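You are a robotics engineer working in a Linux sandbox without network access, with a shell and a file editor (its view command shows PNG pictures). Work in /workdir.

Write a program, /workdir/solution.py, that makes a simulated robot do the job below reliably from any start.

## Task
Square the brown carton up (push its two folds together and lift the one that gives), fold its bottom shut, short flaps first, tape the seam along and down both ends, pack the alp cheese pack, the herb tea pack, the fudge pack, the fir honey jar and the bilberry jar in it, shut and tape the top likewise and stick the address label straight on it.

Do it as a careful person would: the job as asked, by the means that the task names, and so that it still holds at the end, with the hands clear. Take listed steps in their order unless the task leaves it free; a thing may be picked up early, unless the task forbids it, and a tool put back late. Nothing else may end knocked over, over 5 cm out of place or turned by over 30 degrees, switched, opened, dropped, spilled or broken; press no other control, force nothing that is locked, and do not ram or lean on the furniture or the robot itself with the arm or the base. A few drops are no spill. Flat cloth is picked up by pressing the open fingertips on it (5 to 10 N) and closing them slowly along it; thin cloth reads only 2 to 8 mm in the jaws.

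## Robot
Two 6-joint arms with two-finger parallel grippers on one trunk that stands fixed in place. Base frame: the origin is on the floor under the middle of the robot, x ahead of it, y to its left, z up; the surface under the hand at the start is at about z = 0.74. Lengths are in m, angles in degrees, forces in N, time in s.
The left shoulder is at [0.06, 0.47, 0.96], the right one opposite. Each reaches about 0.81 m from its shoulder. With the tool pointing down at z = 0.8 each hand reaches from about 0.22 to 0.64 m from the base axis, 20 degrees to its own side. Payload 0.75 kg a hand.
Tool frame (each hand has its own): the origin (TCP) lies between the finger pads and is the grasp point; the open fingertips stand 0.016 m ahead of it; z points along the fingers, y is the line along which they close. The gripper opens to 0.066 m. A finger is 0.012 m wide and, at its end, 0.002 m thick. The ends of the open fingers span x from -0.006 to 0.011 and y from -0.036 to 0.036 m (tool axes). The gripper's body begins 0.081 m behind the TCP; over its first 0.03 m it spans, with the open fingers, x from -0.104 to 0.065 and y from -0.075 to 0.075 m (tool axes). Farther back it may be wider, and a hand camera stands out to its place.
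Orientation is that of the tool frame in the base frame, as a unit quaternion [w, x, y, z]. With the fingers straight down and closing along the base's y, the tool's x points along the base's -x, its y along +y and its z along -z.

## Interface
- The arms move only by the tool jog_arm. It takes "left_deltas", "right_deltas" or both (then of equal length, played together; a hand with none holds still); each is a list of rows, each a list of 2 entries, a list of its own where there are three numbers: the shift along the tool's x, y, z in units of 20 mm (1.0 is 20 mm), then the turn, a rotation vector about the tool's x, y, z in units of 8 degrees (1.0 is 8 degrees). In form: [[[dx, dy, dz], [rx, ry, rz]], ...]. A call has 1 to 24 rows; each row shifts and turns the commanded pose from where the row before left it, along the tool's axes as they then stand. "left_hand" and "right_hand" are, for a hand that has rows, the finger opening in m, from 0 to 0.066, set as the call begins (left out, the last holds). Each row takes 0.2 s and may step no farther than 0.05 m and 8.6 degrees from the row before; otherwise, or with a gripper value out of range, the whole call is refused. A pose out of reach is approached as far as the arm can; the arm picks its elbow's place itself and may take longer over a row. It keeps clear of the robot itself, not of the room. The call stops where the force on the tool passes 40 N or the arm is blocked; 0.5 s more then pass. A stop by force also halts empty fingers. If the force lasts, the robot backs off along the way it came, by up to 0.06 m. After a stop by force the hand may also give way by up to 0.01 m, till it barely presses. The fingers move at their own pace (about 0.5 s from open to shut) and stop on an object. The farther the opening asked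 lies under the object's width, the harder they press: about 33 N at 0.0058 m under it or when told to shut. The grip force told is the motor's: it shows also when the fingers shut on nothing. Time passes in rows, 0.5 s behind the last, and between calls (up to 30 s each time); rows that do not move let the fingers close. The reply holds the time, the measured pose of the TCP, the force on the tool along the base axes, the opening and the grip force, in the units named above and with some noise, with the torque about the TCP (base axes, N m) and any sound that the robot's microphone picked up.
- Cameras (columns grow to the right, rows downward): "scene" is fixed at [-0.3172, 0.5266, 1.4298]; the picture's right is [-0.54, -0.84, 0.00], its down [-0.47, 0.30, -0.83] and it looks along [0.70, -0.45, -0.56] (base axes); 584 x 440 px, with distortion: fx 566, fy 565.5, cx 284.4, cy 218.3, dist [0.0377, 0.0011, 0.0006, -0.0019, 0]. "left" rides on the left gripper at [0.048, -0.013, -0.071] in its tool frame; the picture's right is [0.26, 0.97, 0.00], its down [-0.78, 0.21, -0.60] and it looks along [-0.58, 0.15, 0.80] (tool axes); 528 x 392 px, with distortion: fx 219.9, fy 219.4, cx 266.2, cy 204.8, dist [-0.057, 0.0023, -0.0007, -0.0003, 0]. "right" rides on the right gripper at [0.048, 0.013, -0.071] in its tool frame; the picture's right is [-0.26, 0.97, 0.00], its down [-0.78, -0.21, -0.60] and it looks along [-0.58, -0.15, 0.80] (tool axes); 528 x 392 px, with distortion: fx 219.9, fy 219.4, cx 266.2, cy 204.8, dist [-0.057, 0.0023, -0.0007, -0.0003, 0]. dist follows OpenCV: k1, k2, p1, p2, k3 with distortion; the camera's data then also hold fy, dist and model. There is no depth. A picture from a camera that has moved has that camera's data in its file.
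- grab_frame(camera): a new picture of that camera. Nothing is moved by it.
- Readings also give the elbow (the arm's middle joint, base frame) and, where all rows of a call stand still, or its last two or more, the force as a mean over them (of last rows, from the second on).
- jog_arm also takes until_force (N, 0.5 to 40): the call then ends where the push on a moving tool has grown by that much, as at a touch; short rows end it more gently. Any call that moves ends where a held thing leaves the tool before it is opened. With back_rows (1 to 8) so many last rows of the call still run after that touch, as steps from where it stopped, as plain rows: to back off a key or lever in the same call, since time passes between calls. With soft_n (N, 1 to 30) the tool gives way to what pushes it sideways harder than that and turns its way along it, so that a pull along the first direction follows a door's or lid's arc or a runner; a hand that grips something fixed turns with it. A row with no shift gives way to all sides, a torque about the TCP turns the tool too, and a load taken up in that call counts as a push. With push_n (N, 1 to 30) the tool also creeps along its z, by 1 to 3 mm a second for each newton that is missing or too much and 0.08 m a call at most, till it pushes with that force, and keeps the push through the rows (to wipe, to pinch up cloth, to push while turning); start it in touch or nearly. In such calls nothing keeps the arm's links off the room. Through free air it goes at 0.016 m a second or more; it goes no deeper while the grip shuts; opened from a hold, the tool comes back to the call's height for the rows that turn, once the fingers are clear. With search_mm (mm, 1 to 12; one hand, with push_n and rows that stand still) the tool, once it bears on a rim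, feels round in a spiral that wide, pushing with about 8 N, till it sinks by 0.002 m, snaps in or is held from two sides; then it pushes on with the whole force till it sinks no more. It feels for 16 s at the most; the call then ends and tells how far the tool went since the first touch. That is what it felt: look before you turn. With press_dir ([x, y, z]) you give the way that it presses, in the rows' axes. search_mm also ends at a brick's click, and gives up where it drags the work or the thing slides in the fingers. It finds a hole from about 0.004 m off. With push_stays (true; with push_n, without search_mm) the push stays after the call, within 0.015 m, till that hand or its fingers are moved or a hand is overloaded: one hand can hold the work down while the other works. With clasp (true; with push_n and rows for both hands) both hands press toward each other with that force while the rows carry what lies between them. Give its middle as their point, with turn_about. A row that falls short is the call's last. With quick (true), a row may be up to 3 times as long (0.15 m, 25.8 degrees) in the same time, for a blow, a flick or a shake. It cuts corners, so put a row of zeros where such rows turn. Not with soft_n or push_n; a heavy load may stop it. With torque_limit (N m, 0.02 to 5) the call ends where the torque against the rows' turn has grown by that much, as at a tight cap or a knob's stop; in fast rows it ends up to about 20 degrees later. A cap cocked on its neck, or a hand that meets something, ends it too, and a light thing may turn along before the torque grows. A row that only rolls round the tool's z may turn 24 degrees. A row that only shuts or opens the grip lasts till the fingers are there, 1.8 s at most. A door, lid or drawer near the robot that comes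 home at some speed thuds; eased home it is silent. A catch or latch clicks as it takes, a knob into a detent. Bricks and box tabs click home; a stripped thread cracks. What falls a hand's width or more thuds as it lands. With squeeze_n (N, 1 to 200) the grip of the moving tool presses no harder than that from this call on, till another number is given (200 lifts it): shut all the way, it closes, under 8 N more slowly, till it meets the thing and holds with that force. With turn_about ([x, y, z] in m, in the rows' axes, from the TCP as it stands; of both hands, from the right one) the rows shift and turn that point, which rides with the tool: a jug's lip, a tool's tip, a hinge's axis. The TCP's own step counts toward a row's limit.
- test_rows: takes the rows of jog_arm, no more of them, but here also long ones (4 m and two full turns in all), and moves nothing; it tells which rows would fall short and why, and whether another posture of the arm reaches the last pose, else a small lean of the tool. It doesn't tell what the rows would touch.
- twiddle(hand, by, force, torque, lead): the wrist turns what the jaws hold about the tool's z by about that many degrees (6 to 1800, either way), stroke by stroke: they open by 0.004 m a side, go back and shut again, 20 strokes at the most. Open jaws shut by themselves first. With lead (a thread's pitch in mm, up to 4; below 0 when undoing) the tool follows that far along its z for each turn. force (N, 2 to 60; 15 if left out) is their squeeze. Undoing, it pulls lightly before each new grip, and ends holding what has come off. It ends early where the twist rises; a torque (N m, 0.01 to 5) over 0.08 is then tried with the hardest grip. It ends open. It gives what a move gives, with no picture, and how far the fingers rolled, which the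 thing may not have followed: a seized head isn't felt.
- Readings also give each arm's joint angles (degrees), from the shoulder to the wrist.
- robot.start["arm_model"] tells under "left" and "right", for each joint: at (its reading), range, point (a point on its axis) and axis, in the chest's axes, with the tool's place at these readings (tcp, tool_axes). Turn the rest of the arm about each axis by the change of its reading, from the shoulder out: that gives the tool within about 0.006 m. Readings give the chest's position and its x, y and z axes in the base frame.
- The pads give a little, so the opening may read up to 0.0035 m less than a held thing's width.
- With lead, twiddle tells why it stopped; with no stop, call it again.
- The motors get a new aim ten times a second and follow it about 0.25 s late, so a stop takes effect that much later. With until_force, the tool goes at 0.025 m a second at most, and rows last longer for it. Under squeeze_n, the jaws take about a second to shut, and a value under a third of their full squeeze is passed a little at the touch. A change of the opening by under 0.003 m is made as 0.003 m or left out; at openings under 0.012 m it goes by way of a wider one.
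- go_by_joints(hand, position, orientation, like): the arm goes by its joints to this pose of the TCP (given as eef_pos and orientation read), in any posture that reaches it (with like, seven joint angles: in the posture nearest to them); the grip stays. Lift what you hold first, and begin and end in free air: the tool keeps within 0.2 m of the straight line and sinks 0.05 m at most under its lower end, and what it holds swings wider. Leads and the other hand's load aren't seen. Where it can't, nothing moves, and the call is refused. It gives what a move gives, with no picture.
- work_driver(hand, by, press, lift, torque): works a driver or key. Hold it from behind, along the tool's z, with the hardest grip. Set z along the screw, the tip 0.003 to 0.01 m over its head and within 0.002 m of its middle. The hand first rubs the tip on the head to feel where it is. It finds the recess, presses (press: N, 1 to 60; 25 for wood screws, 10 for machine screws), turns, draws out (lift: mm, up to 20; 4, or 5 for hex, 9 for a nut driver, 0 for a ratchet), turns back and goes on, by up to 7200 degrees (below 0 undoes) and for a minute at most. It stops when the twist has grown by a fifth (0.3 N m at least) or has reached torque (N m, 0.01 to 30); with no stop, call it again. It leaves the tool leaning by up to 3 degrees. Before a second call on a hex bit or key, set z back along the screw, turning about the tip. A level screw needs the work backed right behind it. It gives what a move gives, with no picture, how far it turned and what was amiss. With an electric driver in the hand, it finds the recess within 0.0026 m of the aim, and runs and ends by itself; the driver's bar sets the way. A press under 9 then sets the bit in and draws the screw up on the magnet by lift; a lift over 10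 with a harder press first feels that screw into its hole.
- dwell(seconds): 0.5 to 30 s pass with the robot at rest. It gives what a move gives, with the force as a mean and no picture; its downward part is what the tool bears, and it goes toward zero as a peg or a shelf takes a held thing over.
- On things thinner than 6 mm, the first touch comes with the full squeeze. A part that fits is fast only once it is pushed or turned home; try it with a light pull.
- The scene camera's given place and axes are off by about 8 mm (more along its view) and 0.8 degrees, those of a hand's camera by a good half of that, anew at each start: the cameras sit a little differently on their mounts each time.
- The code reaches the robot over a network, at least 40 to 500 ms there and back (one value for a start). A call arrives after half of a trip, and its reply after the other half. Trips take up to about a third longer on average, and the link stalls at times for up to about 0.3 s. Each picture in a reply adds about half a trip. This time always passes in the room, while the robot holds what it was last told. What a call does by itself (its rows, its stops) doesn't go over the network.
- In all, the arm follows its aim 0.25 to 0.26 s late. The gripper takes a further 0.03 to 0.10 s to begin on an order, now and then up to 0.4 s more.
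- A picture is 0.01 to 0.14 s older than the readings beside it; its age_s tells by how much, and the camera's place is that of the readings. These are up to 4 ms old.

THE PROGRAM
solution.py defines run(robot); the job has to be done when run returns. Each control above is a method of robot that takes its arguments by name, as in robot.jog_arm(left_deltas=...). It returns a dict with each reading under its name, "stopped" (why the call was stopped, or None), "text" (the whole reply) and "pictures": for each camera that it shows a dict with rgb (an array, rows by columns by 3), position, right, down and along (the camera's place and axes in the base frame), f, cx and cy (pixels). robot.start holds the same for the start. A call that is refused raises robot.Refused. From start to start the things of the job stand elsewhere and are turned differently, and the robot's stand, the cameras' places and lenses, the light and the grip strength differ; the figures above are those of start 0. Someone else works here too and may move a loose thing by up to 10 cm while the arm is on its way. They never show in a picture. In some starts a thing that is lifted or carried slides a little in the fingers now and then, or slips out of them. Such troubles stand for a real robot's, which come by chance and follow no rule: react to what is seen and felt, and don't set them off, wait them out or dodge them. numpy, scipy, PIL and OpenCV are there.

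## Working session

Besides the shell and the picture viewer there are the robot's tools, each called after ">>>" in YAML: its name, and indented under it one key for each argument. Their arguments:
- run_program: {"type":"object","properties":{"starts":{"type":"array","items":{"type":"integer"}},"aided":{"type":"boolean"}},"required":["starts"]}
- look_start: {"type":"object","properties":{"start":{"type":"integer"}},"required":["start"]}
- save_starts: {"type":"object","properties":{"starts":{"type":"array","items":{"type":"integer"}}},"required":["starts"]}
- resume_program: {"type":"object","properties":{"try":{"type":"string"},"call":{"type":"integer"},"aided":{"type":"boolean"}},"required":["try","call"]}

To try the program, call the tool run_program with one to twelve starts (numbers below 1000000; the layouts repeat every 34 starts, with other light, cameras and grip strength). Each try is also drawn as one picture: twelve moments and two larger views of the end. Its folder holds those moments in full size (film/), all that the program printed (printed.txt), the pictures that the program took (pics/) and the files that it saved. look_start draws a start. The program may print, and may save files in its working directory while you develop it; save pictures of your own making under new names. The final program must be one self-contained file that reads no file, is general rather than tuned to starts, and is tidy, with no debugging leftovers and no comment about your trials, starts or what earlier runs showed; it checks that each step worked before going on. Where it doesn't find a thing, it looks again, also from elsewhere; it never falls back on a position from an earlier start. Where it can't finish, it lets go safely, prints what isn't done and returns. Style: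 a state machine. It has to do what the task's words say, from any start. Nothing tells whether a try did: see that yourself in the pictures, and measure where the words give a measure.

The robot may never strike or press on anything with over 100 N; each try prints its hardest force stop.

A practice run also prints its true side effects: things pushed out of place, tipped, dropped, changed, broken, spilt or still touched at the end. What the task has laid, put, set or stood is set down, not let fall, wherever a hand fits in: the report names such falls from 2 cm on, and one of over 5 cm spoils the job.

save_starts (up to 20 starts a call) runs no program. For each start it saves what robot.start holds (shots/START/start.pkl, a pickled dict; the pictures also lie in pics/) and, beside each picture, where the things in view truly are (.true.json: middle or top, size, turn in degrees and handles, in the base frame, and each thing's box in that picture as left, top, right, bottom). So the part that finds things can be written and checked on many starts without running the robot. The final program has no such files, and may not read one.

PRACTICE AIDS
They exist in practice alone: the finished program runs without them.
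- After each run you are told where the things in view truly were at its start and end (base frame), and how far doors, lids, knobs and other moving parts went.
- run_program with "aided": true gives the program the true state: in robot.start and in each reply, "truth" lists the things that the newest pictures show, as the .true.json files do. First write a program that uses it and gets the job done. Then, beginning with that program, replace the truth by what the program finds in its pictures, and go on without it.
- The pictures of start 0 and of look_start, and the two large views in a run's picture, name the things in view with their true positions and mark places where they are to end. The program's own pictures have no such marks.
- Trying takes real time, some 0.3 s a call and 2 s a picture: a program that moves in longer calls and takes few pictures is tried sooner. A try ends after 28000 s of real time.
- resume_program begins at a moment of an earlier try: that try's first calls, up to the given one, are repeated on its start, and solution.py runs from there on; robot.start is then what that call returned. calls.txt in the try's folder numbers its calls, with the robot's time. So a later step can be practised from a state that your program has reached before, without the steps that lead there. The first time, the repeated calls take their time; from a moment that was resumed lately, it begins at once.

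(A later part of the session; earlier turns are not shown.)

>>> run_program:
  starts: [212,213,214,215,216,217,218,219,220,221,222,223]

```text
start 212: the program ran to its end; ended at 1320 s after 752 calls; force stops 0; side effects: none; picture: runs/111_start212/film.png
truly, at the start (base frame, m): brown carton middle [0.307, -0.055, 0.742], turned -59.0 degrees; alp cheese pack middle [0.343, 0.34, 0.761], turned 3.0 degrees; brown carton inside top [0.265, -0.081, 0.828], turned -59.0 degrees; herb tea pack middle [0.582, 0.154, 0.762], turned -50.0 degrees; fudge pack middle [0.334, 0.189, 0.756], turned 69.0 degrees; fir honey jar middle [0.227, 0.194, 0.764], turned -135.0 degrees; bilberry jar middle [0.426, 0.223, 0.764], turned -172.0 degrees; address label middle [0.289, -0.568, 0.815], turned -72.0 degrees; brown carton left bottom flap middle [0.208, -0.074, 0.749], turned to 0.0 degrees (shut 90.0, open 0.0); brown carton front bottom flap middle [0.222, -0.106, 0.742], turned to 0.0 degrees (shut 90.0, open 0.0); brown carton left wall middle [0.289, -0.025, 0.749], turned to 2.0 degrees (shut 90.0, open 0.0); brown carton back bottom flap middle [0.31, -0.252, 0.752], turned to 0.0 degrees (shut 90.0, open 0.0); brown carton back wall middle [0.395, -0.201, 0.752], turned to 178.0 degrees (shut 90.0, open 0.0); brown carton left top flap middle [0.371, 0.024, 0.749], turned to 0.0 degrees (shut 90.0, open 0.0); brown carton front top flap middle [0.392, -0.004, 0.742], turned to 0.0 degrees (shut 90.0, open 0.0); brown carton back top flap middle [0.479, -0.15, 0.752], turned to 0.0 degrees (shut 90.0, open 0.0)
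truly, at the end (base frame, m): brown carton middle [0.409, 0.053, 0.797], turned -26.0 degrees; address label middle [0.357, -0.062, 0.855], turned -114.0 degrees; label feeder middle [0.314, -0.56, 0.777], turned -72.0 degrees; red tape gun middle [0.483, -0.376, 0.769], turned -5.0 degrees; brown carton back wall middle [0.335, -0.105, 0.797], turned to 91.0 degrees (shut 90.0, open 0.0); brown carton back top flap middle [0.354, -0.066, 0.853], turned to 90.2 degrees (shut 90.0, open 0.0); brown carton right top flap middle [0.442, -0.061, 0.849], turned to 89.9 degrees (shut 90.0, open 0.0); brown carton right wall middle [0.481, -0.079, 0.797], turned to 89.0 degrees (shut 90.0, open 0.0); brown carton front top flap middle [0.39, 0.014, 0.853], turned to 90.2 degrees (shut 90.0, open 0.0); brown carton left top flap middle [0.301, 0.009, 0.849], turned to 89.9 degrees (shut 90.0, open 0.0); brown carton back bottom flap middle [0.354, -0.066, 0.742], turned to 90.0 degrees (shut 90.0, open 0.0); brown carton left wall middle [0.262, 0.027, 0.797], turned to 89.0 degrees (shut 90.0, open 0.0)
truly, parts that move: brown carton left bottom flap turns from 90 (shut) to 0 (open) degrees: 0 at the start, 0 to 139.9 on the way, 89.7 at the end; brown carton front bottom flap turns from 90 (shut) to 0 (open) degrees: 0 at the start, -1 to 90.3 on the way, 90 at the end; brown carton left wall turns from 90 (shut) to 0 (open) degrees: 2 at the start, 2 to 135 on the way, 89 at the end; brown carton back bottom flap turns from 90 (shut) to 0 (open) degrees: 0 at the start, -2.5 to 90.3 on the way, 90 at the end; brown carton back wall turns from 90 (shut) to 0 (open) degrees: 178 at the start, 45 to 178 on the way, 91 at the end; brown carton left top flap turns from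 90 (shut) to 0 (open) degrees: 0 at the start, -85.9 to 127 on the way, 89.9 at the end; brown carton front top flap turns from 90 (shut) to 0 (open) degrees: 0 at the start, -82 to 90.3 on the way, 90.2 at the end; brown carton back top flap turns from 90 (shut) to 0 (open) degrees: 0 at the start, -82.4 to 90.3 on the way, 90.2 at the end
While trying to take up the goods: the fudge pack has been moved.

start 213: the program ran to its end; ended at 1304 s after 699 calls; force stops 0; side effects: none; picture: runs/111_start213/film.png
truly, at the start (base frame, m): brown carton middle [0.418, -0.015, 0.742], turned -90.0 degrees; alp cheese pack middle [0.494, 0.385, 0.761], turned 28.0 degrees; brown carton inside top [0.368, -0.015, 0.828], turned -90.0 degrees; herb tea pack middle [0.403, 0.2, 0.762], turned -87.0 degrees; fudge pack middle [0.558, 0.196, 0.756], turned 147.0 degrees; fir honey jar middle [0.381, 0.362, 0.764], turned 6.0 degrees; bilberry jar middle [0.274, 0.344, 0.764], turned 80.0 degrees; address label middle [0.393, -0.55, 0.815], turned -90.0 degrees; brown carton back bottom flap middle [0.319, -0.185, 0.752], turned to 0.0 degrees (shut 90.0, open 0.0); brown carton front bottom flap middle [0.319, -0.015, 0.742], turned to 0.0 degrees (shut 90.0, open 0.0); brown carton left bottom flap middle [0.323, 0.02, 0.749], turned to 0.0 degrees (shut 90.0, open 0.0); brown carton back wall middle [0.418, -0.185, 0.752], turned to 178.0 degrees (shut 90.0, open 0.0); brown carton left wall middle [0.418, 0.02, 0.749], turned to 2.0 degrees (shut 90.0, open 0.0); brown carton back top flap middle [0.517, -0.185, 0.752], turned to 0.0 degrees (shut 90.0, open 0.0); brown carton left top flap middle [0.513, 0.02, 0.749], turned to 0.0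 degrees (shut 90.0, open 0.0); brown carton front top flap middle [0.517, -0.015, 0.742], turned to 0.0 degrees (shut 90.0, open 0.0)
truly, at the end (base frame, m): brown carton middle [0.399, 0.053, 0.797], turned -26.0 degrees; address label middle [0.346, -0.061, 0.855], turned 64.0 degrees; red tape gun middle [0.446, -0.394, 0.769], turned -6.0 degrees; label feeder middle [0.419, -0.55, 0.777], turned -90.0 degrees; brown carton back wall middle [0.324, -0.103, 0.797], turned to 90.6 degrees (shut 90.0, open 0.0); brown carton back top flap middle [0.343, -0.065, 0.853], turned to 90.2 degrees (shut 90.0, open 0.0); brown carton right top flap middle [0.432, -0.06, 0.849], turned to 90.0 degrees (shut 90.0, open 0.0); brown carton right wall middle [0.471, -0.079, 0.797], turned to 89.4 degrees (shut 90.0, open 0.0); brown carton front top flap middle [0.38, 0.014, 0.853], turned to 90.2 degrees (shut 90.0, open 0.0); brown carton left top flap middle [0.291, 0.01, 0.849], turned to 90.0 degrees (shut 90.0, open 0.0); brown carton back bottom flap middle [0.343, -0.065, 0.742], turned to 90.0 degrees (shut 90.0, open 0.0)
truly, parts that move: brown carton back bottom flap turns from 90 (shut) to 0 (open) degrees: 0 at the start, -2.5 to 90.3 on the way, 90 at the end; brown carton front bottom flap turns from 90 (shut) to 0 (open) degrees: 0 at the start, -1.5 to 90.3 on the way, 90 at the end; brown carton left bottom flap turns from 90 (shut) to 0 (open) degrees: 0 at the start, 0 to 148.1 on the way, 89.7 at the end; brown carton back wall turns from 90 (shut) to 0 (open) degrees: 178 at the start, 45 to 178 on the way, 90.6 at the end; brown carton left wall turns from 90 (shut) to 0 (open) degrees: 2 at the start, 2 to 135 on the way, 89.4 at the end;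 brown carton back top flap turns from 90 (shut) to 0 (open) degrees: 0 at the start, -82.9 to 90.3 on the way, 90.2 at the end; brown carton left top flap turns from 90 (shut) to 0 (open) degrees: 0 at the start, -87.3 to 127 on the way, 90 at the end; brown carton front top flap turns from 90 (shut) to 0 (open) degrees: 0 at the start, -82.7 to 90.3 on the way, 90.2 at the end

start 214: the program ran to its end; ended at 1617 s after 746 calls; force stops 0; side effects: none; picture: runs/111_start214/film.png
truly, at the start (base frame, m): brown carton middle [0.468, -0.015, 0.742], turned -90.0 degrees; alp cheese pack middle [0.343, 0.199, 0.761], turned -110.0 degrees; brown carton inside top [0.418, -0.015, 0.828], turned -90.0 degrees; herb tea pack middle [0.473, 0.191, 0.762], turned 85.0 degrees; fudge pack middle [0.599, 0.232, 0.756], turned -145.0 degrees; fir honey jar middle [0.36, 0.374, 0.764], turned 95.0 degrees; bilberry jar middle [0.532, 0.353, 0.764], turned 41.0 degrees; address label middle [0.443, -0.55, 0.815], turned -90.0 degrees; brown carton back bottom flap middle [0.369, -0.185, 0.752], turned to 0.0 degrees (shut 90.0, open 0.0); brown carton front bottom flap middle [0.369, -0.015, 0.742], turned to 0.0 degrees (shut 90.0, open 0.0); brown carton left bottom flap middle [0.373, 0.02, 0.749], turned to 0.0 degrees (shut 90.0, open 0.0); brown carton right bottom flap middle [0.373, -0.22, 0.745], turned to -0.0 degrees (shut 90.0, open 0.0); brown carton back wall middle [0.468, -0.185, 0.752], turned to 178.0 degrees (shut 90.0, open 0.0); brown carton left wall middle [0.468, 0.02, 0.749], turned to 2.0 degrees (shut 90.0, open 0.0); brown carton right wall middle [0.468, -0.22, 0.745], turned to 2.0 degrees (shut 90.0,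 open 0.0); brown carton back top flap middle [0.567, -0.185, 0.752], turned to 0.0 degrees (shut 90.0, open 0.0)
truly, at the end (base frame, m): brown carton middle [0.393, 0.055, 0.797], turned -26.0 degrees; address label middle [0.345, -0.062, 0.855], turned 64.0 degrees; red tape gun middle [0.496, -0.392, 0.769], turned -7.0 degrees; label feeder middle [0.469, -0.55, 0.777], turned -90.0 degrees; brown carton back wall middle [0.322, -0.103, 0.797], turned to 91.8 degrees (shut 90.0, open 0.0); brown carton back top flap middle [0.341, -0.064, 0.853], turned to 90.2 degrees (shut 90.0, open 0.0); brown carton right top flap middle [0.427, -0.059, 0.849], turned to 89.9 degrees (shut 90.0, open 0.0); brown carton right wall middle [0.467, -0.077, 0.797], turned to 88.2 degrees (shut 90.0, open 0.0); brown carton front top flap middle [0.374, 0.017, 0.853], turned to 90.2 degrees (shut 90.0, open 0.0); brown carton left top flap middle [0.287, 0.012, 0.849], turned to 89.9 degrees (shut 90.0, open 0.0); brown carton left wall middle [0.248, 0.029, 0.797], turned to 88.2 degrees (shut 90.0, open 0.0)
truly, parts that move: brown carton back bottom flap turns from 90 (shut) to 0 (open) degrees: 0 at the start, -2.6 to 90.3 on the way, 90 at the end; brown carton front bottom flap turns from 90 (shut) to 0 (open) degrees: 0 at the start, -1.5 to 90.3 on the way, 90 at the end; brown carton left bottom flap turns from 90 (shut) to 0 (open) degrees: 0 at the start, 0 to 139.6 on the way, 89.7 at the end; brown carton right bottom flap turns from 90 (shut) to 0 (open) degrees: -0 at the start, -0 to 148 on the way, 89.7 at the end; brown carton back wall turns from 90 (shut) to 0 (open) degrees: 178 at the start, 45 to 178 on the way, 91.8 at the end; brown carton left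 wall turns from 90 (shut) to 0 (open) degrees: 2 at the start, 2 to 135 on the way, 88.2 at the end; brown carton right wall turns from 90 (shut) to 0 (open) degrees: 2 at the start, 2 to 135 on the way, 88.2 at the end; brown carton back top flap turns from 90 (shut) to 0 (open) degrees: 0 at the start, -82.6 to 90.3 on the way, 90.2 at the end
While trying to take up the goods: the fir honey jar has been moved.

start 215: the program ran to its end; ended at 1372 s after 763 calls; force stops 0; side effects: none; picture: runs/111_start215/film.png
truly, at the start (base frame, m): brown carton middle [0.478, 0.016, 0.742], turned -83.0 degrees; alp cheese pack middle [0.53, 0.448, 0.761], turned -21.0 degrees; brown carton inside top [0.429, 0.01, 0.828], turned -83.0 degrees; herb tea pack middle [0.32, 0.196, 0.762], turned 66.0 degrees; fudge pack middle [0.447, 0.341, 0.756], turned -43.0 degrees; fir honey jar middle [0.44, 0.231, 0.764], turned -155.0 degrees; bilberry jar middle [0.297, 0.339, 0.764], turned 96.0 degrees; address label middle [0.46, -0.505, 0.815], turned -100.0 degrees; brown carton back bottom flap middle [0.4, -0.165, 0.752], turned to 0.0 degrees (shut 90.0, open 0.0); brown carton front bottom flap middle [0.38, 0.004, 0.742], turned to 0.0 degrees (shut 90.0, open 0.0); brown carton left bottom flap middle [0.379, 0.039, 0.749], turned to 0.0 degrees (shut 90.0, open 0.0); brown carton right bottom flap middle [0.408, -0.199, 0.745], turned to -0.0 degrees (shut 90.0, open 0.0); brown carton back wall middle [0.498, -0.153, 0.752], turned to 178.0 degrees (shut 90.0, open 0.0); brown carton left wall middle [0.474, 0.05, 0.749], turned to 2.0 degrees (shut 90.0, open 0.0); brown carton back top flap middle [0.596, -0.141, 0.752],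 turned to 0.0 degrees (shut 90.0, open 0.0); brown carton front top flap middle [0.576, 0.027, 0.742], turned to 0.0 degrees (shut 90.0, open 0.0)
truly, at the end (base frame, m): brown carton middle [0.387, 0.048, 0.797], turned -25.0 degrees; address label middle [0.332, -0.068, 0.855], turned 64.0 degrees; red tape gun middle [0.478, -0.354, 0.769], turned -1.0 degrees; label feeder middle [0.486, -0.509, 0.777], turned -100.0 degrees; brown carton back wall middle [0.314, -0.11, 0.797], turned to 90.5 degrees (shut 90.0, open 0.0); brown carton back top flap middle [0.332, -0.071, 0.853], turned to 90.2 degrees (shut 90.0, open 0.0); brown carton right top flap middle [0.421, -0.065, 0.849], turned to 89.9 degrees (shut 90.0, open 0.0); brown carton right wall middle [0.46, -0.084, 0.797], turned to 89.5 degrees (shut 90.0, open 0.0); brown carton front top flap middle [0.368, 0.009, 0.853], turned to 90.2 degrees (shut 90.0, open 0.0); brown carton left top flap middle [0.279, 0.003, 0.849], turned to 89.9 degrees (shut 90.0, open 0.0); brown carton back bottom flap middle [0.332, -0.071, 0.742], turned to 90.0 degrees (shut 90.0, open 0.0)
truly, parts that move: brown carton back bottom flap turns from 90 (shut) to 0 (open) degrees: 0 at the start, -2.6 to 90.3 on the way, 90 at the end; brown carton front bottom flap turns from 90 (shut) to 0 (open) degrees: 0 at the start, 0 to 90.3 on the way, 90 at the end; brown carton left bottom flap turns from 90 (shut) to 0 (open) degrees: 0 at the start, 0 to 148.2 on the way, 89.7 at the end; brown carton right bottom flap turns from 90 (shut) to 0 (open) degrees: -0 at the start, -0 to 147.8 on the way, 89.7 at the end; brown carton back wall turns from 90 (shut) to 0 (open) degrees: 178 at the start, 45 to 178 on the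 way, 90.5 at the end; brown carton left wall turns from 90 (shut) to 0 (open) degrees: 2 at the start, 2 to 135 on the way, 89.5 at the end; brown carton back top flap turns from 90 (shut) to 0 (open) degrees: 0 at the start, -83.7 to 90.3 on the way, 90.2 at the end; brown carton front top flap turns from 90 (shut) to 0 (open) degrees: 0 at the start, -84.5 to 90.3 on the way, 90.2 at the end
While trying to square the carton up: a finger slipped off its fold.

start 216: the program ran to its end; ended at 1319 s after 720 calls; force stops 0; side effects: none; picture: runs/111_start216/film.png
truly, at the start (base frame, m): brown carton middle [0.342, 0.028, 0.742], turned -82.0 degrees; alp cheese pack middle [0.288, 0.393, 0.761], turned 41.0 degrees; brown carton inside top [0.293, 0.022, 0.828], turned -82.0 degrees; herb tea pack middle [0.377, 0.245, 0.762], turned -91.0 degrees; fudge pack middle [0.43, 0.492, 0.756], turned -9.0 degrees; fir honey jar middle [0.479, 0.237, 0.764], turned 52.0 degrees; bilberry jar middle [0.442, 0.367, 0.764], turned -133.0 degrees; address label middle [0.435, -0.548, 0.815], turned -57.0 degrees; brown carton left bottom flap middle [0.244, 0.051, 0.749], turned to 0.0 degrees (shut 90.0, open 0.0); brown carton front bottom flap middle [0.244, 0.015, 0.742], turned to 0.0 degrees (shut 90.0, open 0.0); brown carton left wall middle [0.338, 0.063, 0.749], turned to 2.0 degrees (shut 90.0, open 0.0); brown carton back bottom flap middle [0.267, -0.153, 0.752], turned to 0.0 degrees (shut 90.0, open 0.0); brown carton back wall middle [0.365, -0.14, 0.752], turned to 178.0 degrees (shut 90.0, open 0.0); brown carton left top flap middle [0.432, 0.076, 0.749], turned to 0.0 degrees (shut 90.0, open 0.0); brown carton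 front top flap middle [0.44, 0.041, 0.742], turned to 0.0 degrees (shut 90.0, open 0.0); brown carton back top flap middle [0.462, -0.127, 0.752], turned to 0.0 degrees (shut 90.0, open 0.0)
truly, at the end (base frame, m): brown carton middle [0.395, 0.021, 0.797], turned -31.0 degrees; address label middle [0.331, -0.09, 0.855], turned 57.0 degrees; red tape gun middle [0.373, -0.369, 0.769], turned -1.0 degrees; label feeder middle [0.458, -0.534, 0.777], turned -57.0 degrees; brown carton back top flap middle [0.331, -0.093, 0.853], turned to 90.2 degrees (shut 90.0, open 0.0); brown carton back wall middle [0.309, -0.13, 0.797], turned to 91.8 degrees (shut 90.0, open 0.0); brown carton right top flap middle [0.418, -0.097, 0.849], turned to 89.9 degrees (shut 90.0, open 0.0); brown carton right wall middle [0.456, -0.118, 0.797], turned to 88.2 degrees (shut 90.0, open 0.0); brown carton front top flap middle [0.373, -0.016, 0.853], turned to 90.2 degrees (shut 90.0, open 0.0); brown carton left top flap middle [0.285, -0.013, 0.849], turned to 89.9 degrees (shut 90.0, open 0.0)
truly, parts that move: brown carton left bottom flap turns from 90 (shut) to 0 (open) degrees: 0 at the start, 0 to 148.3 on the way, 89.7 at the end; brown carton front bottom flap turns from 90 (shut) to 0 (open) degrees: 0 at the start, 0 to 90.3 on the way, 90 at the end; brown carton left wall turns from 90 (shut) to 0 (open) degrees: 2 at the start, 2 to 135 on the way, 88.2 at the end; brown carton back bottom flap turns from 90 (shut) to 0 (open) degrees: 0 at the start, -2.6 to 90.3 on the way, 90 at the end; brown carton back wall turns from 90 (shut) to 0 (open) degrees: 178 at the start, 45 to 178 on the way, 91.8 at the end; brown carton left top flap turns from 90 (shut) to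 0 (open) degrees: 0 at the start, -86.4 to 127 on the way, 89.9 at the end; brown carton front top flap turns from 90 (shut) to 0 (open) degrees: 0 at the start, -84.7 to 90.3 on the way, 90.2 at the end; brown carton back top flap turns from 90 (shut) to 0 (open) degrees: 0 at the start, -84 to 90.3 on the way, 90.2 at the end
While trying to stand it on end: a pose was out of reach.

start 217: the program ran to its end; ended at 1280 s after 678 calls; force stops 0; side effects: none; picture: runs/111_start217/film.png
truly, at the start (base frame, m): brown carton middle [0.429, 0.049, 0.742], turned -90.0 degrees; alp cheese pack middle [0.462, 0.295, 0.761], turned 77.0 degrees; brown carton inside top [0.38, 0.049, 0.828], turned -90.0 degrees; herb tea pack middle [0.319, 0.277, 0.762], turned -89.0 degrees; fudge pack middle [0.557, 0.233, 0.756], turned -94.0 degrees; fir honey jar middle [0.355, 0.416, 0.764], turned 12.0 degrees; bilberry jar middle [0.565, 0.409, 0.764], turned 56.0 degrees; address label middle [0.308, -0.531, 0.815], turned -77.0 degrees; brown carton back bottom flap middle [0.329, -0.12, 0.752], turned to 0.0 degrees (shut 90.0, open 0.0); brown carton front bottom flap middle [0.331, 0.05, 0.742], turned to 0.0 degrees (shut 90.0, open 0.0); brown carton back wall middle [0.428, -0.121, 0.752], turned to 178.0 degrees (shut 90.0, open 0.0); brown carton left bottom flap middle [0.335, 0.085, 0.749], turned to 0.0 degrees (shut 90.0, open 0.0); brown carton left wall middle [0.43, 0.084, 0.749], turned to 2.0 degrees (shut 90.0, open 0.0); brown carton back top flap middle [0.527, -0.122, 0.752], turned to 0.0 degrees (shut 90.0, open 0.0); brown carton front top flap middle [0.528, 0.048, 0.742], turned to 0.0 degrees (shut 90.0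, open 0.0); brown carton left top flap middle [0.525, 0.083, 0.749], turned to 0.0 degrees (shut 90.0, open 0.0)
truly, at the end (base frame, m): brown carton middle [0.405, 0.06, 0.797], turned -26.0 degrees; address label middle [0.352, -0.051, 0.855], turned -115.0 degrees; label feeder middle [0.333, -0.525, 0.777], turned -77.0 degrees; red tape gun middle [0.493, -0.341, 0.769], turned -7.0 degrees; brown carton back wall middle [0.331, -0.097, 0.797], turned to 90.8 degrees (shut 90.0, open 0.0); brown carton back top flap middle [0.35, -0.058, 0.853], turned to 90.2 degrees (shut 90.0, open 0.0); brown carton right top flap middle [0.438, -0.053, 0.849], turned to 89.9 degrees (shut 90.0, open 0.0); brown carton front top flap middle [0.386, 0.021, 0.853], turned to 90.2 degrees (shut 90.0, open 0.0); brown carton right wall middle [0.477, -0.072, 0.797], turned to 89.2 degrees (shut 90.0, open 0.0); brown carton left top flap middle [0.297, 0.016, 0.849], turned to 89.9 degrees (shut 90.0, open 0.0); brown carton left wall middle [0.258, 0.034, 0.797], turned to 89.2 degrees (shut 90.0, open 0.0)
truly, parts that move: brown carton back bottom flap turns from 90 (shut) to 0 (open) degrees: 0 at the start, -2.5 to 90.3 on the way, 90 at the end; brown carton front bottom flap turns from 90 (shut) to 0 (open) degrees: 0 at the start, 0 to 90.3 on the way, 90 at the end; brown carton back wall turns from 90 (shut) to 0 (open) degrees: 178 at the start, 45 to 178 on the way, 90.8 at the end; brown carton left bottom flap turns from 90 (shut) to 0 (open) degrees: 0 at the start, 0 to 147.9 on the way, 89.7 at the end; brown carton left wall turns from 90 (shut) to 0 (open) degrees: 2 at the start, 2 to 135 on the way, 89.2 at the end; brown carton back top flap turns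 from 90 (shut) to 0 (open) degrees: 0 at the start, -82.4 to 90.3 on the way, 90.2 at the end; brown carton front top flap turns from 90 (shut) to 0 (open) degrees: 0 at the start, -79.6 to 90.3 on the way, 90.2 at the end; brown carton left top flap turns from 90 (shut) to 0 (open) degrees: 0 at the start, -81.5 to 127 on the way, 89.9 at the end
While trying to stick the label on: a pose was out of reach.

start 218: the program ran to its end; ended at 1415 s after 731 calls; force stops 0; side effects: none; picture: runs/111_start218/film.png
truly, at the start (base frame, m): brown carton middle [0.418, 0.185, 0.742], turned -90.0 degrees; alp cheese pack middle [0.325, 0.599, 0.761], turned 145.0 degrees; brown carton inside top [0.368, 0.185, 0.828], turned -90.0 degrees; herb tea pack middle [0.349, 0.374, 0.762], turned -170.0 degrees; fudge pack middle [0.542, 0.551, 0.756], turned 47.0 degrees; fir honey jar middle [0.304, 0.496, 0.764], turned -117.0 degrees; bilberry jar middle [0.449, 0.589, 0.764], turned -148.0 degrees; address label middle [0.393, -0.35, 0.815], turned -90.0 degrees; brown carton back bottom flap middle [0.319, 0.015, 0.752], turned to 0.0 degrees (shut 90.0, open 0.0); brown carton right bottom flap middle [0.323, -0.02, 0.745], turned to -0.0 degrees (shut 90.0, open 0.0); brown carton back wall middle [0.418, 0.015, 0.752], turned to 178.0 degrees (shut 90.0, open 0.0); brown carton back top flap middle [0.517, 0.015, 0.752], turned to 0.0 degrees (shut 90.0, open 0.0); red tape gun middle [0.432, -0.193, 0.769], turned 5.0 degrees; brown carton front bottom flap middle [0.319, 0.185, 0.742], turned to 0.0 degrees (shut 90.0, open 0.0); brown carton left bottom flap middle [0.323, 0.22, 0.749], turned to 0.0 degrees (shut 90.0, open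 0.0); brown carton left wall middle [0.418, 0.22, 0.749], turned to 2.0 degrees (shut 90.0, open 0.0)
truly, at the end (base frame, m): brown carton middle [0.397, 0.079, 0.797], turned -22.0 degrees; address label middle [0.352, -0.038, 0.855], turned 67.0 degrees; label feeder middle [0.419, -0.35, 0.777], turned -90.0 degrees; red tape gun middle [0.441, -0.214, 0.769], turned -4.0 degrees; brown carton back wall middle [0.335, -0.083, 0.797], turned to 91.0 degrees (shut 90.0, open 0.0); brown carton back top flap middle [0.351, -0.043, 0.853], turned to 90.2 degrees (shut 90.0, open 0.0); brown carton front top flap middle [0.381, 0.039, 0.853], turned to 90.1 degrees (shut 90.0, open 0.0); brown carton left top flap middle [0.293, 0.028, 0.849], turned to 90.0 degrees (shut 90.0, open 0.0); brown carton right top flap middle [0.438, -0.032, 0.849], turned to 90.0 degrees (shut 90.0, open 0.0); brown carton left wall middle [0.253, 0.044, 0.797], turned to 89.0 degrees (shut 90.0, open 0.0); brown carton right wall middle [0.479, -0.047, 0.797], turned to 89.0 degrees (shut 90.0, open 0.0)
truly, parts that move: brown carton back bottom flap turns from 90 (shut) to 0 (open) degrees: 0 at the start, -2.5 to 90.3 on the way, 90 at the end; brown carton right bottom flap turns from 90 (shut) to 0 (open) degrees: -0 at the start, -0 to 148.2 on the way, 89.7 at the end; brown carton back wall turns from 90 (shut) to 0 (open) degrees: 178 at the start, 45 to 178 on the way, 91 at the end; brown carton back top flap turns from 90 (shut) to 0 (open) degrees: 0 at the start, -81.5 to 90.3 on the way, 90.2 at the end; brown carton front bottom flap turns from 90 (shut) to 0 (open) degrees: 0 at the start, -1.5 to 90.3 on the way, 90 at the end; brown carton left bottom flap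 turns from 90 (shut) to 0 (open) degrees: 0 at the start, 0 to 147.8 on the way, 89.7 at the end; brown carton left wall turns from 90 (shut) to 0 (open) degrees: 2 at the start, 2 to 135 on the way, 89 at the end; brown carton left top flap turns from 90 (shut) to 0 (open) degrees: 0 at the start, -85 to 127 on the way, 90 at the end
While trying to take up the goods: the alp cheese pack has been moved.

start 219: the program ran to its end; ended at 1435 s after 771 calls; force stops 0; side effects: none; picture: runs/111_start219/film.png
truly, at the start (base frame, m): alp cheese pack middle [0.35, 0.277, 0.761], turned -29.0 degrees; brown carton inside top [0.368, 0.085, 0.828], turned -90.0 degrees; herb tea pack middle [0.566, 0.399, 0.762], turned 177.0 degrees; fudge pack middle [0.483, 0.263, 0.756], turned -72.0 degrees; fir honey jar middle [0.596, 0.279, 0.764], turned -1.0 degrees; bilberry jar middle [0.281, 0.399, 0.764], turned -2.0 degrees; address label middle [0.393, -0.45, 0.815], turned -90.0 degrees; brown carton back bottom flap middle [0.319, -0.085, 0.752], turned to 0.0 degrees (shut 90.0, open 0.0); brown carton back wall middle [0.418, -0.085, 0.752], turned to 178.0 degrees (shut 90.0, open 0.0); brown carton right bottom flap middle [0.323, -0.12, 0.745], turned to -0.0 degrees (shut 90.0, open 0.0); brown carton front bottom flap middle [0.319, 0.085, 0.742], turned to 0.0 degrees (shut 90.0, open 0.0); brown carton back top flap middle [0.517, -0.085, 0.752], turned to 0.0 degrees (shut 90.0, open 0.0); brown carton right top flap middle [0.513, -0.12, 0.745], turned to -0.0 degrees (shut 90.0, open 0.0); brown carton left bottom flap middle [0.323, 0.12, 0.749], turned to 0.0 degrees (shut 90.0, open 0.0); brown carton left wall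 middle [0.418, 0.12, 0.749], turned to 2.0 degrees (shut 90.0, open 0.0); red tape gun middle [0.432, -0.293, 0.769], turned 5.0 degrees
truly, at the end (base frame, m): brown carton middle [0.406, 0.056, 0.797], turned -25.0 degrees; address label middle [0.355, -0.06, 0.855], turned 64.0 degrees; label feeder middle [0.419, -0.45, 0.777], turned -90.0 degrees; red tape gun middle [0.45, -0.29, 0.769], turned 5.0 degrees; brown carton back wall middle [0.335, -0.103, 0.797], turned to 90.9 degrees (shut 90.0, open 0.0); brown carton back top flap middle [0.353, -0.064, 0.853], turned to 90.2 degrees (shut 90.0, open 0.0); brown carton right top flap middle [0.441, -0.057, 0.849], turned to 90.0 degrees (shut 90.0, open 0.0); brown carton front top flap middle [0.387, 0.017, 0.853], turned to 90.2 degrees (shut 90.0, open 0.0); brown carton left top flap middle [0.299, 0.01, 0.849], turned to 90.0 degrees (shut 90.0, open 0.0); brown carton right wall middle [0.481, -0.075, 0.797], turned to 89.1 degrees (shut 90.0, open 0.0); brown carton left wall middle [0.26, 0.028, 0.797], turned to 89.1 degrees (shut 90.0, open 0.0); brown carton back bottom flap middle [0.353, -0.064, 0.742], turned to 90.0 degrees (shut 90.0, open 0.0)
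truly, parts that move: brown carton back bottom flap turns from 90 (shut) to 0 (open) degrees: 0 at the start, -2.6 to 90.3 on the way, 90 at the end; brown carton back wall turns from 90 (shut) to 0 (open) degrees: 178 at the start, 45 to 178 on the way, 90.9 at the end; brown carton right bottom flap turns from 90 (shut) to 0 (open) degrees: -0 at the start, -0 to 147.2 on the way, 89.7 at the end; brown carton front bottom flap turns from 90 (shut) to 0 (open) degrees: 0 at the start, -1.5 to 90.3 on the way, 90 at the end; brown carton back top flap turns from 90 (shut) to 0 (open) degrees: 0 at the start, -86.9 to 90.3 on the way, 90.2 at the end; brown carton right top flap turns from 90 (shut) to 0 (open) degrees: -0 at the start, -88.4 to 114.9 on the way, 90 at the end; brown carton left bottom flap turns from 90 (shut) to 0 (open) degrees: 0 at the start, 0 to 139.8 on the way, 89.7 at the end; brown carton left wall turns from 90 (shut) to 0 (open) degrees: 2 at the start, 2 to 135 on the way, 89.1 at the end
While trying to take up the goods: the arm stopped: stopped in row 6 (left hand): the held thing left the tool; the commanded pose is now the measured one.
While trying to take up the goods: the fir honey jar has been moved.

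start 220: the program ran to its end; ended at 1139 s after 553 calls; force stops 1, the hardest at 51 N; side effects: none; picture: runs/111_start220/film.png
truly, at the start (base frame, m): brown carton middle [0.432, -0.001, 0.742], turned -81.0 degrees; alp cheese pack middle [0.408, 0.295, 0.761], turned 88.0 degrees; brown carton inside top [0.383, -0.008, 0.828], turned -81.0 degrees; herb tea pack middle [0.509, 0.207, 0.762], turned -87.0 degrees; fudge pack middle [0.621, 0.192, 0.756], turned -109.0 degrees; fir honey jar middle [0.603, 0.349, 0.764], turned -4.0 degrees; bilberry jar middle [0.418, 0.435, 0.764], turned -85.0 degrees; address label middle [0.554, -0.518, 0.815], turned -96.0 degrees; brown carton front bottom flap middle [0.335, -0.016, 0.742], turned to 0.0 degrees (shut 90.0, open 0.0); brown carton left bottom flap middle [0.333, 0.019, 0.749], turned to 0.0 degrees (shut 90.0, open 0.0); brown carton back bottom flap middle [0.361, -0.184, 0.752], turned to 0.0 degrees (shut 90.0, open 0.0); brown carton left wall middle [0.427, 0.034, 0.749], turned to 2.0 degrees (shut 90.0, open 0.0); brown carton right bottom flap middle [0.371, -0.218, 0.745], turned to -0.0 degrees (shut 90.0, open 0.0); brown carton back wall middle [0.459, -0.168, 0.752], turned to 178.0 degrees (shut 90.0, open 0.0); brown carton left top flap middle [0.52, 0.049, 0.749], turned to 0.0 degrees (shut 90.0, open 0.0); brown carton right wall middle [0.465, -0.203, 0.745], turned to 2.0 degrees (shut 90.0, open 0.0)
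truly, at the end (base frame, m): brown carton middle [0.442, 0.025, 0.797], turned -26.0 degrees; alp cheese pack middle [0.478, -0.06, 0.768], turned 153.0 degrees; brown carton inside top [0.405, -0.054, 0.748], turned -26.0 degrees; herb tea pack middle [0.355, 0.007, 0.77], turned -115.0 degrees; fudge pack middle [0.657, 0.178, 0.756], turned -109.0 degrees; fir honey jar middle [0.603, 0.349, 0.764], turned -4.0 degrees; bilberry jar middle [0.418, 0.435, 0.764], turned -85.0 degrees; address label middle [0.554, -0.518, 0.815], turned -96.0 degrees; brown carton back top flap middle [0.356, -0.16, 0.884], turned to -43.9 degrees (shut 90.0, open 0.0); brown carton back wall middle [0.369, -0.133, 0.797], turned to 90.6 degrees (shut 90.0, open 0.0); brown carton right top flap middle [0.543, -0.12, 0.879], turned to -45.6 degrees (shut 90.0, open 0.0); label feeder middle [0.579, -0.521, 0.777], turned -96.0 degrees; brown carton front top flap middle [0.456, 0.052, 0.883], turned to -45.7 degrees (shut 90.0, open 0.0); red tape gun middle [0.612, -0.358, 0.769], turned -8.0 degrees; brown carton right wall middle [0.515, -0.107, 0.797], turned to 89.4 degrees (shut 90.0, open 0.0); brown carton left top flap middle [0.268, 0.011, 0.88], turned to -45.1 degrees (shut 90.0, open 0.0)
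truly, parts that move: brown carton front bottom flap turns from 90 (shut) to 0 (open) degrees: 0 at the start, -2.1 to 90.4 on the way, 90.1 at the end; brown carton left bottom flap turns from 90 (shut) to 0 (open) degrees: 0 at the start, 0 to 139.5 on the way, 89.9 at the end; brown carton back bottom flap turns from 90 (shut) to 0 (open) degrees: 0 at the start, -2.6 to 90.4 on the way, 90.1 at the end; brown carton left wall turns from 90 (shut) to 0 (open) degrees: 2 at the start, 2 to 135 on the way, 89.4 at the end; brown carton right bottom flap turns from 90 (shut) to 0 (open) degrees: -0 at the start, -0 to 154.9 on the way, 89.9 at the end; brown carton back wall turns from 90 (shut) to 0 (open) degrees: 178 at the start, 45 to 178 on the way, 90.6 at the end; brown carton left top flap turns from 90 (shut) to 0 (open) degrees: 0 at the start, -83.5 to 0.6 on the way, -45.1 at the end; brown carton right wall turns from 90 (shut) to 0 (open) degrees: 2 at the start, 2 to 91.9 on the way, 89.4 at the end
While trying to bring the goods within easy reach: the fudge pack is not in the hand.
While trying to bring the goods within easy reach: the left arm has no way to get there.
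While trying to bring the goods within easy reach: the left arm has no way to get there.
While trying to bring the goods within easy reach: the left arm has no way to get there.
While trying to stand it on end: a pose was out of reach.
While trying to stand it on end: a pose was out of reach.
While trying to fold the long flaps: the arm stopped: stopped in row 3 (right hand): the force on the tool passed its limit at 51 N (the readings are from after the stop); the commanded pose is now the measured one.
While trying to take up the goods: the left arm has no way to get there.
While trying to take up the goods: the left arm has no way to get there.
While trying to take up the goods: the left arm has no way to get there.
While trying to take up the goods: the left arm has no way to get there.
Giving up at the carton's top, with 2 of 5 goods packed. Not done: take up the goods, and all that follows it.

start 221: the program ran to its end; ended at 1497 s after 715 calls; force stops 0; side effects: none; picture: runs/111_start221/film.png
truly, at the start (base frame, m): brown carton middle [0.402, 0.043, 0.742], turned -69.0 degrees; alp cheese pack middle [0.471, 0.334, 0.761], turned -125.0 degrees; brown carton inside top [0.356, 0.025, 0.828], turned -69.0 degrees; herb tea pack middle [0.599, 0.166, 0.762], turned 148.0 degrees; fudge pack middle [0.626, 0.328, 0.756], turned -129.0 degrees; fir honey jar middle [0.365, 0.278, 0.764], turned 106.0 degrees; bilberry jar middle [0.624, 0.428, 0.764], turned -74.0 degrees; address label middle [0.46, -0.502, 0.815], turned -110.0 degrees; brown carton front bottom flap middle [0.31, 0.007, 0.742], turned to 0.0 degrees (shut 90.0, open 0.0); brown carton back bottom flap middle [0.372, -0.151, 0.752], turned to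 0.0 degrees (shut 90.0, open 0.0); brown carton left bottom flap middle [0.301, 0.041, 0.749], turned to 0.0 degrees (shut 90.0, open 0.0); brown carton back wall middle [0.464, -0.115, 0.752], turned to 178.0 degrees (shut 90.0, open 0.0); brown carton left wall middle [0.389, 0.075, 0.749], turned to 2.0 degrees (shut 90.0, open 0.0); brown carton front top flap middle [0.494, 0.079, 0.742], turned to 0.0 degrees (shut 90.0, open 0.0); brown carton left top flap middle [0.477, 0.11, 0.749], turned to 0.0 degrees (shut 90.0, open 0.0); brown carton back top flap middle [0.556, -0.079, 0.752], turned to 0.0 degrees (shut 90.0, open 0.0)
truly, at the end (base frame, m): brown carton middle [0.39, 0.049, 0.797], turned -27.0 degrees; address label middle [0.324, -0.06, 0.855], turned 62.0 degrees; label feeder middle [0.484, -0.511, 0.777], turned -110.0 degrees; red tape gun middle [0.525, -0.338, 0.769], turned 1.0 degrees; brown carton back wall middle [0.315, -0.108, 0.797], turned to 91.8 degrees (shut 90.0, open 0.0); brown carton back top flap middle [0.335, -0.069, 0.853], turned to 90.2 degrees (shut 90.0, open 0.0); brown carton right top flap middle [0.422, -0.066, 0.849], turned to 89.9 degrees (shut 90.0, open 0.0); brown carton right wall middle [0.461, -0.085, 0.797], turned to 88.2 degrees (shut 90.0, open 0.0); brown carton front top flap middle [0.37, 0.011, 0.853], turned to 90.2 degrees (shut 90.0, open 0.0); brown carton left top flap middle [0.283, 0.008, 0.849], turned to 89.9 degrees (shut 90.0, open 0.0); brown carton left wall middle [0.244, 0.026, 0.797], turned to 88.2 degrees (shut 90.0, open 0.0)
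truly, parts that move: brown carton front bottom flap turns from 90 (shut) to 0 (open) degrees: 0 at the start, 0 to 90.3 on the way, 90 at the end; brown carton back bottom flap turns from 90 (shut) to 0 (open) degrees: 0 at the start, -2.6 to 90.3 on the way, 90 at the end; brown carton left bottom flap turns from 90 (shut) to 0 (open) degrees: 0 at the start, 0 to 141.4 on the way, 89.7 at the end; brown carton back wall turns from 90 (shut) to 0 (open) degrees: 178 at the start, 45 to 178 on the way, 91.8 at the end; brown carton left wall turns from 90 (shut) to 0 (open) degrees: 2 at the start, 2 to 135 on the way, 88.2 at the end; brown carton front top flap turns from 90 (shut) to 0 (open) degrees: 0 at the start, -83.5 to 90.3 on the way, 90.2 at the end; brown carton left top flap turns from 90 (shut) to 0 (open) degrees: 0 at the start, -86.2 to 127.1 on the way, 89.9 at the end; brown carton back top flap turns from 90 (shut) to 0 (open) degrees: 0 at the start, -84.1 to 90.3 on the way, 90.2 at the end

start 222: the program ran to its end; ended at 1299 s after 703 calls; force stops 0; side effects: none; picture: runs/111_start222/film.png
truly, at the start (base frame, m): brown carton middle [0.406, 0.202, 0.742], turned -105.0 degrees; alp cheese pack middle [0.287, 0.506, 0.761], turned -31.0 degrees; brown carton inside top [0.358, 0.215, 0.828], turned -105.0 degrees; herb tea pack middle [0.595, 0.359, 0.762], turned 116.0 degrees; fudge pack middle [0.412, 0.472, 0.756], turned 167.0 degrees; fir honey jar middle [0.423, 0.58, 0.764], turned -157.0 degrees; bilberry jar middle [0.568, 0.466, 0.764], turned -91.0 degrees; address label middle [0.41, -0.445, 0.815], turned -85.0 degrees; brown carton back bottom flap middle [0.266, 0.065, 0.752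], turned to 0.0 degrees (shut 90.0, open 0.0); brown carton back wall middle [0.361, 0.038, 0.752], turned to 178.0 degrees (shut 90.0, open 0.0); brown carton back top flap middle [0.456, 0.012, 0.752], turned to 0.0 degrees (shut 90.0, open 0.0); brown carton front bottom flap middle [0.311, 0.228, 0.742], turned to 0.0 degrees (shut 90.0, open 0.0); brown carton left bottom flap middle [0.324, 0.261, 0.749], turned to 0.0 degrees (shut 90.0, open 0.0); brown carton left wall middle [0.416, 0.236, 0.749], turned to 2.0 degrees (shut 90.0, open 0.0); brown carton front top flap middle [0.501, 0.176, 0.742], turned to 0.0 degrees (shut 90.0, open 0.0); brown carton left top flap middle [0.507, 0.21, 0.749], turned to 0.0 degrees (shut 90.0, open 0.0)
truly, at the end (base frame, m): brown carton middle [0.399, 0.054, 0.797], turned -25.0 degrees; address label middle [0.345, -0.063, 0.855], turned 65.0 degrees; label feeder middle [0.436, -0.443, 0.777], turned -85.0 degrees; red tape gun middle [0.525, -0.279, 0.769], turned 2.0 degrees; brown carton back wall middle [0.331, -0.106, 0.797], turned to 91.9 degrees (shut 90.0, open 0.0); brown carton back top flap middle [0.349, -0.067, 0.853], turned to 90.2 degrees (shut 90.0, open 0.0); brown carton right top flap middle [0.436, -0.06, 0.849], turned to 89.9 degrees (shut 90.0, open 0.0); brown carton front top flap middle [0.381, 0.014, 0.853], turned to 90.2 degrees (shut 90.0, open 0.0); brown carton right wall middle [0.475, -0.077, 0.797], turned to 88.1 degrees (shut 90.0, open 0.0); brown carton left top flap middle [0.294, 0.008, 0.849], turned to 89.9 degrees (shut 90.0, open 0.0); brown carton back bottom flap middle [0.349, -0.067, 0.742], turned to 90.0 degrees (shut 90.0, open 0.0); brown carton left wall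 middle [0.254, 0.025, 0.797], turned to 88.1 degrees (shut 90.0, open 0.0)
truly, parts that move: brown carton back bottom flap turns from 90 (shut) to 0 (open) degrees: 0 at the start, -2.5 to 90.5 on the way, 90 at the end; brown carton back wall turns from 90 (shut) to 0 (open) degrees: 178 at the start, 45 to 178 on the way, 91.9 at the end; brown carton back top flap turns from 90 (shut) to 0 (open) degrees: 0 at the start, -86.5 to 90.3 on the way, 90.2 at the end; brown carton front bottom flap turns from 90 (shut) to 0 (open) degrees: 0 at the start, 0 to 90.5 on the way, 90 at the end; brown carton left bottom flap turns from 90 (shut) to 0 (open) degrees: 0 at the start, 0 to 148 on the way, 89.8 at the end; brown carton left wall turns from 90 (shut) to 0 (open) degrees: 2 at the start, 2 to 135 on the way, 88.1 at the end; brown carton front top flap turns from 90 (shut) to 0 (open) degrees: 0 at the start, -81.4 to 90.3 on the way, 90.2 at the end; brown carton left top flap turns from 90 (shut) to 0 (open) degrees: 0 at the start, -88.6 to 127 on the way, 89.9 at the end

start 223: the program ran to its end; ended at 1502 s after 807 calls; force stops 0; side effects: none; picture: runs/111_start223/film.png
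truly, at the start (base frame, m): brown carton middle [0.454, 0.193, 0.742], turned -85.0 degrees; alp cheese pack middle [0.413, 0.384, 0.761], turned 50.0 degrees; brown carton inside top [0.404, 0.189, 0.828], turned -85.0 degrees; herb tea pack middle [0.594, 0.365, 0.762], turned -34.0 degrees; fudge pack middle [0.616, 0.505, 0.756], turned 20.0 degrees; fir honey jar middle [0.458, 0.491, 0.764], turned 47.0 degrees; bilberry jar middle [0.714, 0.472, 0.764], turned -84.0 degrees; address label middle [0.527, -0.366, 0.815], turned -110.0 degrees; brown carton back bottom flap middle [0.37, 0.015, 0.752], turned to 0.0 degrees (shut 90.0, open 0.0); brown carton back wall middle [0.468, 0.023, 0.752], turned to 178.0 degrees (shut 90.0, open 0.0); brown carton front bottom flap middle [0.355, 0.185, 0.742], turned to 0.0 degrees (shut 90.0, open 0.0); brown carton left bottom flap middle [0.356, 0.22, 0.749], turned to 0.0 degrees (shut 90.0, open 0.0); brown carton back top flap middle [0.567, 0.032, 0.752], turned to 0.0 degrees (shut 90.0, open 0.0); brown carton left wall middle [0.451, 0.228, 0.749], turned to 2.0 degrees (shut 90.0, open 0.0); brown carton front top flap middle [0.552, 0.201, 0.742], turned to 0.0 degrees (shut 90.0, open 0.0); red tape gun middle [0.55, -0.18, 0.769], turned -1.0 degrees
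truly, at the end (base frame, m): brown carton middle [0.461, 0.117, 0.797], turned -29.0 degrees; address label middle [0.404, 0.002, 0.856], turned -117.0 degrees; label feeder middle [0.553, -0.374, 0.777], turned -111.0 degrees; brown carton left top flap middle [0.353, 0.079, 0.849], turned to 89.9 degrees (shut 90.0, open 0.0); brown carton left wall middle [0.315, 0.099, 0.797], turned to 88.3 degrees (shut 90.0, open 0.0); brown carton front top flap middle [0.44, 0.08, 0.853], turned to 90.2 degrees (shut 90.0, open 0.0); red tape gun middle [0.549, -0.181, 0.769], turned 2.0 degrees; brown carton back wall middle [0.381, -0.037, 0.797], turned to 91.7 degrees (shut 90.0, open 0.0); brown carton back top flap middle [0.402, 0.001, 0.853], turned to 90.2 degrees (shut 90.0, open 0.0)
truly, parts that move: brown carton back bottom flap turns from 90 (shut) to 0 (open) degrees: 0 at the start, -2.5 to 90.3 on the way, 90 at the end; brown carton back wall turns from 90 (shut) to 0 (open) degrees: 178 at the start, 45 to 178 on the way, 91.7 at the end; brown carton front bottom flap turns from 90 (shut) to 0 (open) degrees: 0 at the start, -1.2 to 90.3 on the way, 90 at the end; brown carton left bottom flap turns from 90 (shut) to 0 (open) degrees: 0 at the start, 0 to 140.1 on the way, 89.7 at the end; brown carton back top flap turns from 90 (shut) to 0 (open) degrees: 0 at the start, -83.2 to 90.3 on the way, 90.2 at the end; brown carton left wall turns from 90 (shut) to 0 (open) degrees: 2 at the start, 2 to 135 on the way, 88.3 at the end; brown carton front top flap turns from 90 (shut) to 0 (open) degrees: 0 at the start, -86.6 to 90.3 on the way, 90.2 at the end; brown carton left top flap turns from 90 (shut) to 0 (open) degrees: 0 at the start, -82.7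 to 127 on the way, 89.9 at the end
```

View /workdir/runs/111_start220/film.png

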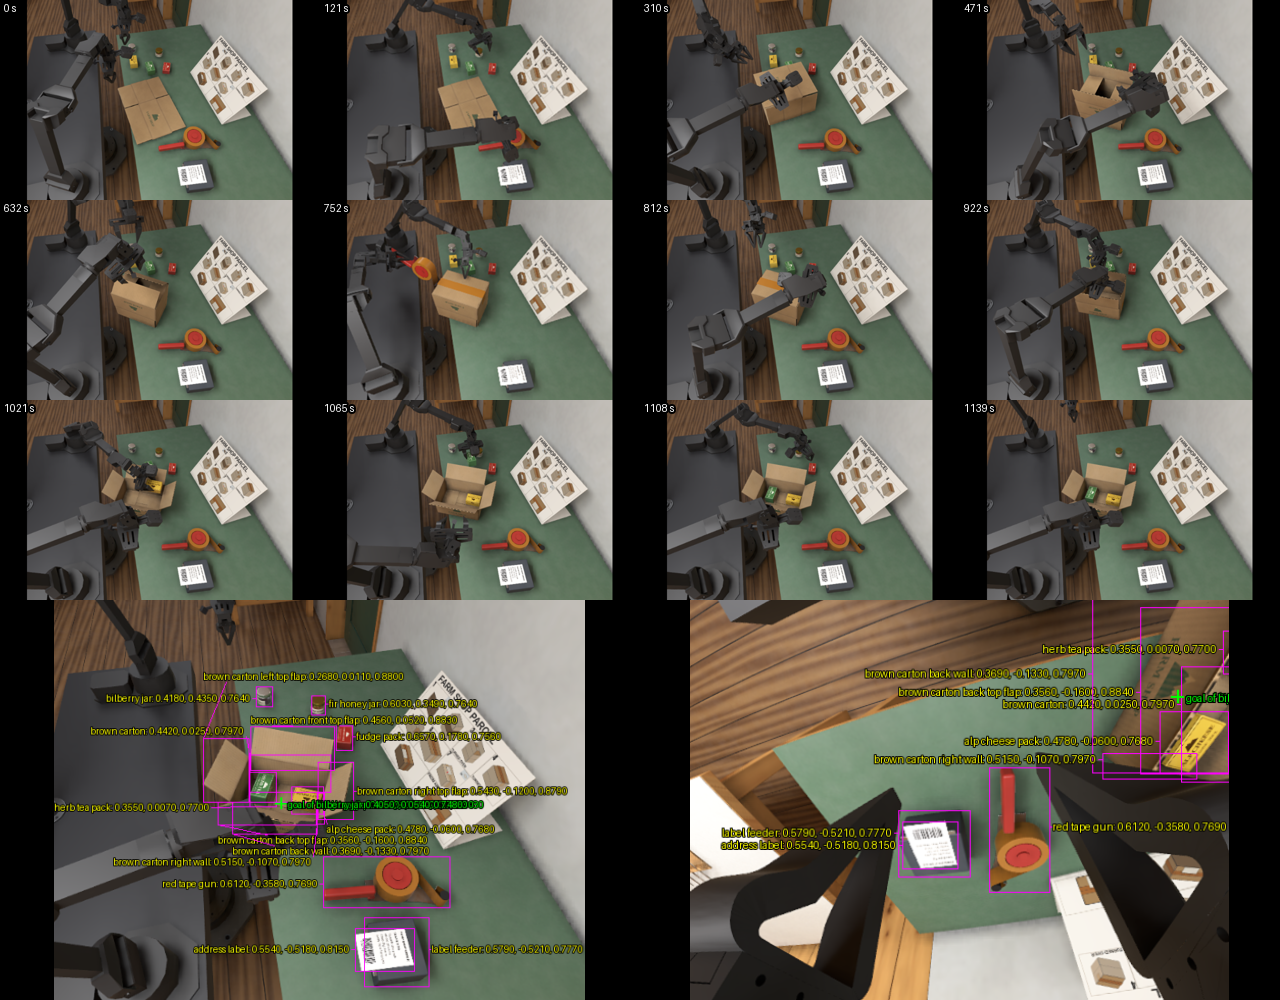

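```bash
cd /workdir; cat tmp/ends.py; ls runs/111_start220 runs/111_start220/film; ls runs/111_start220/pics | wc -l; head -60 runs/111_start220/calls.txt | cut -c1-150
```

```text
"""the last low views of both carton ends, and the last label view, of final-build runs"""
import sys,cv2,numpy as np,glob,json,os
ims=[]
for run in sys.argv[1:]:
    fs=sorted(glob.glob(f'/workdir/runs/{run}/pics/*.json'),key=lambda f:int(os.path.basename(f).split('_')[0]))
    L=[]
    for i,f in enumerate(fs):
        d=json.load(open(f))
        if 'scene' in f or 'along' not in d: continue
        L.append((f,np.array(d['position']),np.array(d['along'])))
    pairs=[(a[0],b[0]) for a,b in zip(L,L[1:]) if 'left' in a[0] and 'right' in b[0] and max(a[1][2],b[1][2])<1.0 and min(a[2][2],b[2][2])>-0.85]
    print(run,[os.path.basename(p[0]) for p in pairs])
    for f in pairs[-1]+(L[-1][0],):
        im=cv2.imread(f[:-5]+'.png')[10:290,104:424]; im=cv2.resize(im,(240,210),interpolation=cv2.INTER_AREA); cv2.putText(im,run.split('start')[1]+' '+os.path.basename(f)[:5],(4,16),0,0.5,(0,255,255),2); ims.append(im)
cols=6; ims+=[ims[0]*0]*(-len(ims)%cols)
cv2.imwrite('/workdir/tmp/m.png',np.vstack([np.hstack(ims[i:i+cols]) for i in range(0,len(ims),cols)]))
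runs/111_start220:
calls.txt
film
film.png
pics
printed.txt
solution.py

runs/111_start220/film:
00_0s.png
01_121s.png
02_310s.png
03_471s.png
04_632s.png
05_752s.png
06_812s.png
07_922s.png
08_1021s.png
09_1065s.png
10_1108s.png
11_1139s.png
402
1 5.6 s jog_arm
2 10.1 s jog_arm
3 10.4 s grab_frame
4 11.1 s grab_frame
5 14.1 s jog_arm
6 14.5 s grab_frame
7 15.1 s grab_frame
8 15.8 s grab_frame
9 20.9 s jog_arm
10 21.3 s grab_frame
11 21.9 s grab_frame
12 25.5 s jog_arm
13 26.0 s grab_frame
14 26.6 s grab_frame
15 31.2 s jog_arm
16 31.6 s grab_frame
17 32.2 s grab_frame
18 32.8 s grab_frame
19 37.2 s jog_arm
20 37.7 s grab_frame
21 38.4 s grab_frame
22 42.7 s jog_arm
23 43.2 s grab_frame
24 43.8 s grab_frame
25 49.8 s jog_arm
26 51.5 s jog_arm
27 51.9 s grab_frame
28 52.5 s grab_frame
29 53.1 s grab_frame
30 56.5 s jog_arm
31 56.9 s grab_frame
32 57.6 s grab_frame
33 60.4 s jog_arm
34 60.7 s grab_frame
35 61.4 s grab_frame
36 65.9 s jog_arm
37 66.3 s grab_frame
38 67.1 s grab_frame
39 67.7 s grab_frame
40 82.7 s jog_arm
41 83.1 s grab_frame
42 83.8 s grab_frame
43 87.9 s jog_arm
44 88.3 s grab_frame
45 89.0 s grab_frame
46 89.8 s grab_frame
47 91.3 s jog_arm
48 92.6 s jog_arm
49 95.2 s jog_arm
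50 101.1 s jog_arm
51 102.8 s jog_arm
52 105.0 s jog_arm
53 107.5 s jog_arm
54 108.9 s jog_arm
55 110.2 s jog_arm
56 113.2 s jog_arm
57 113.5 s grab_frame
58 114.1 s grab_frame
59 116.4 s jog_arm
60 117.9 s jog_arm
```

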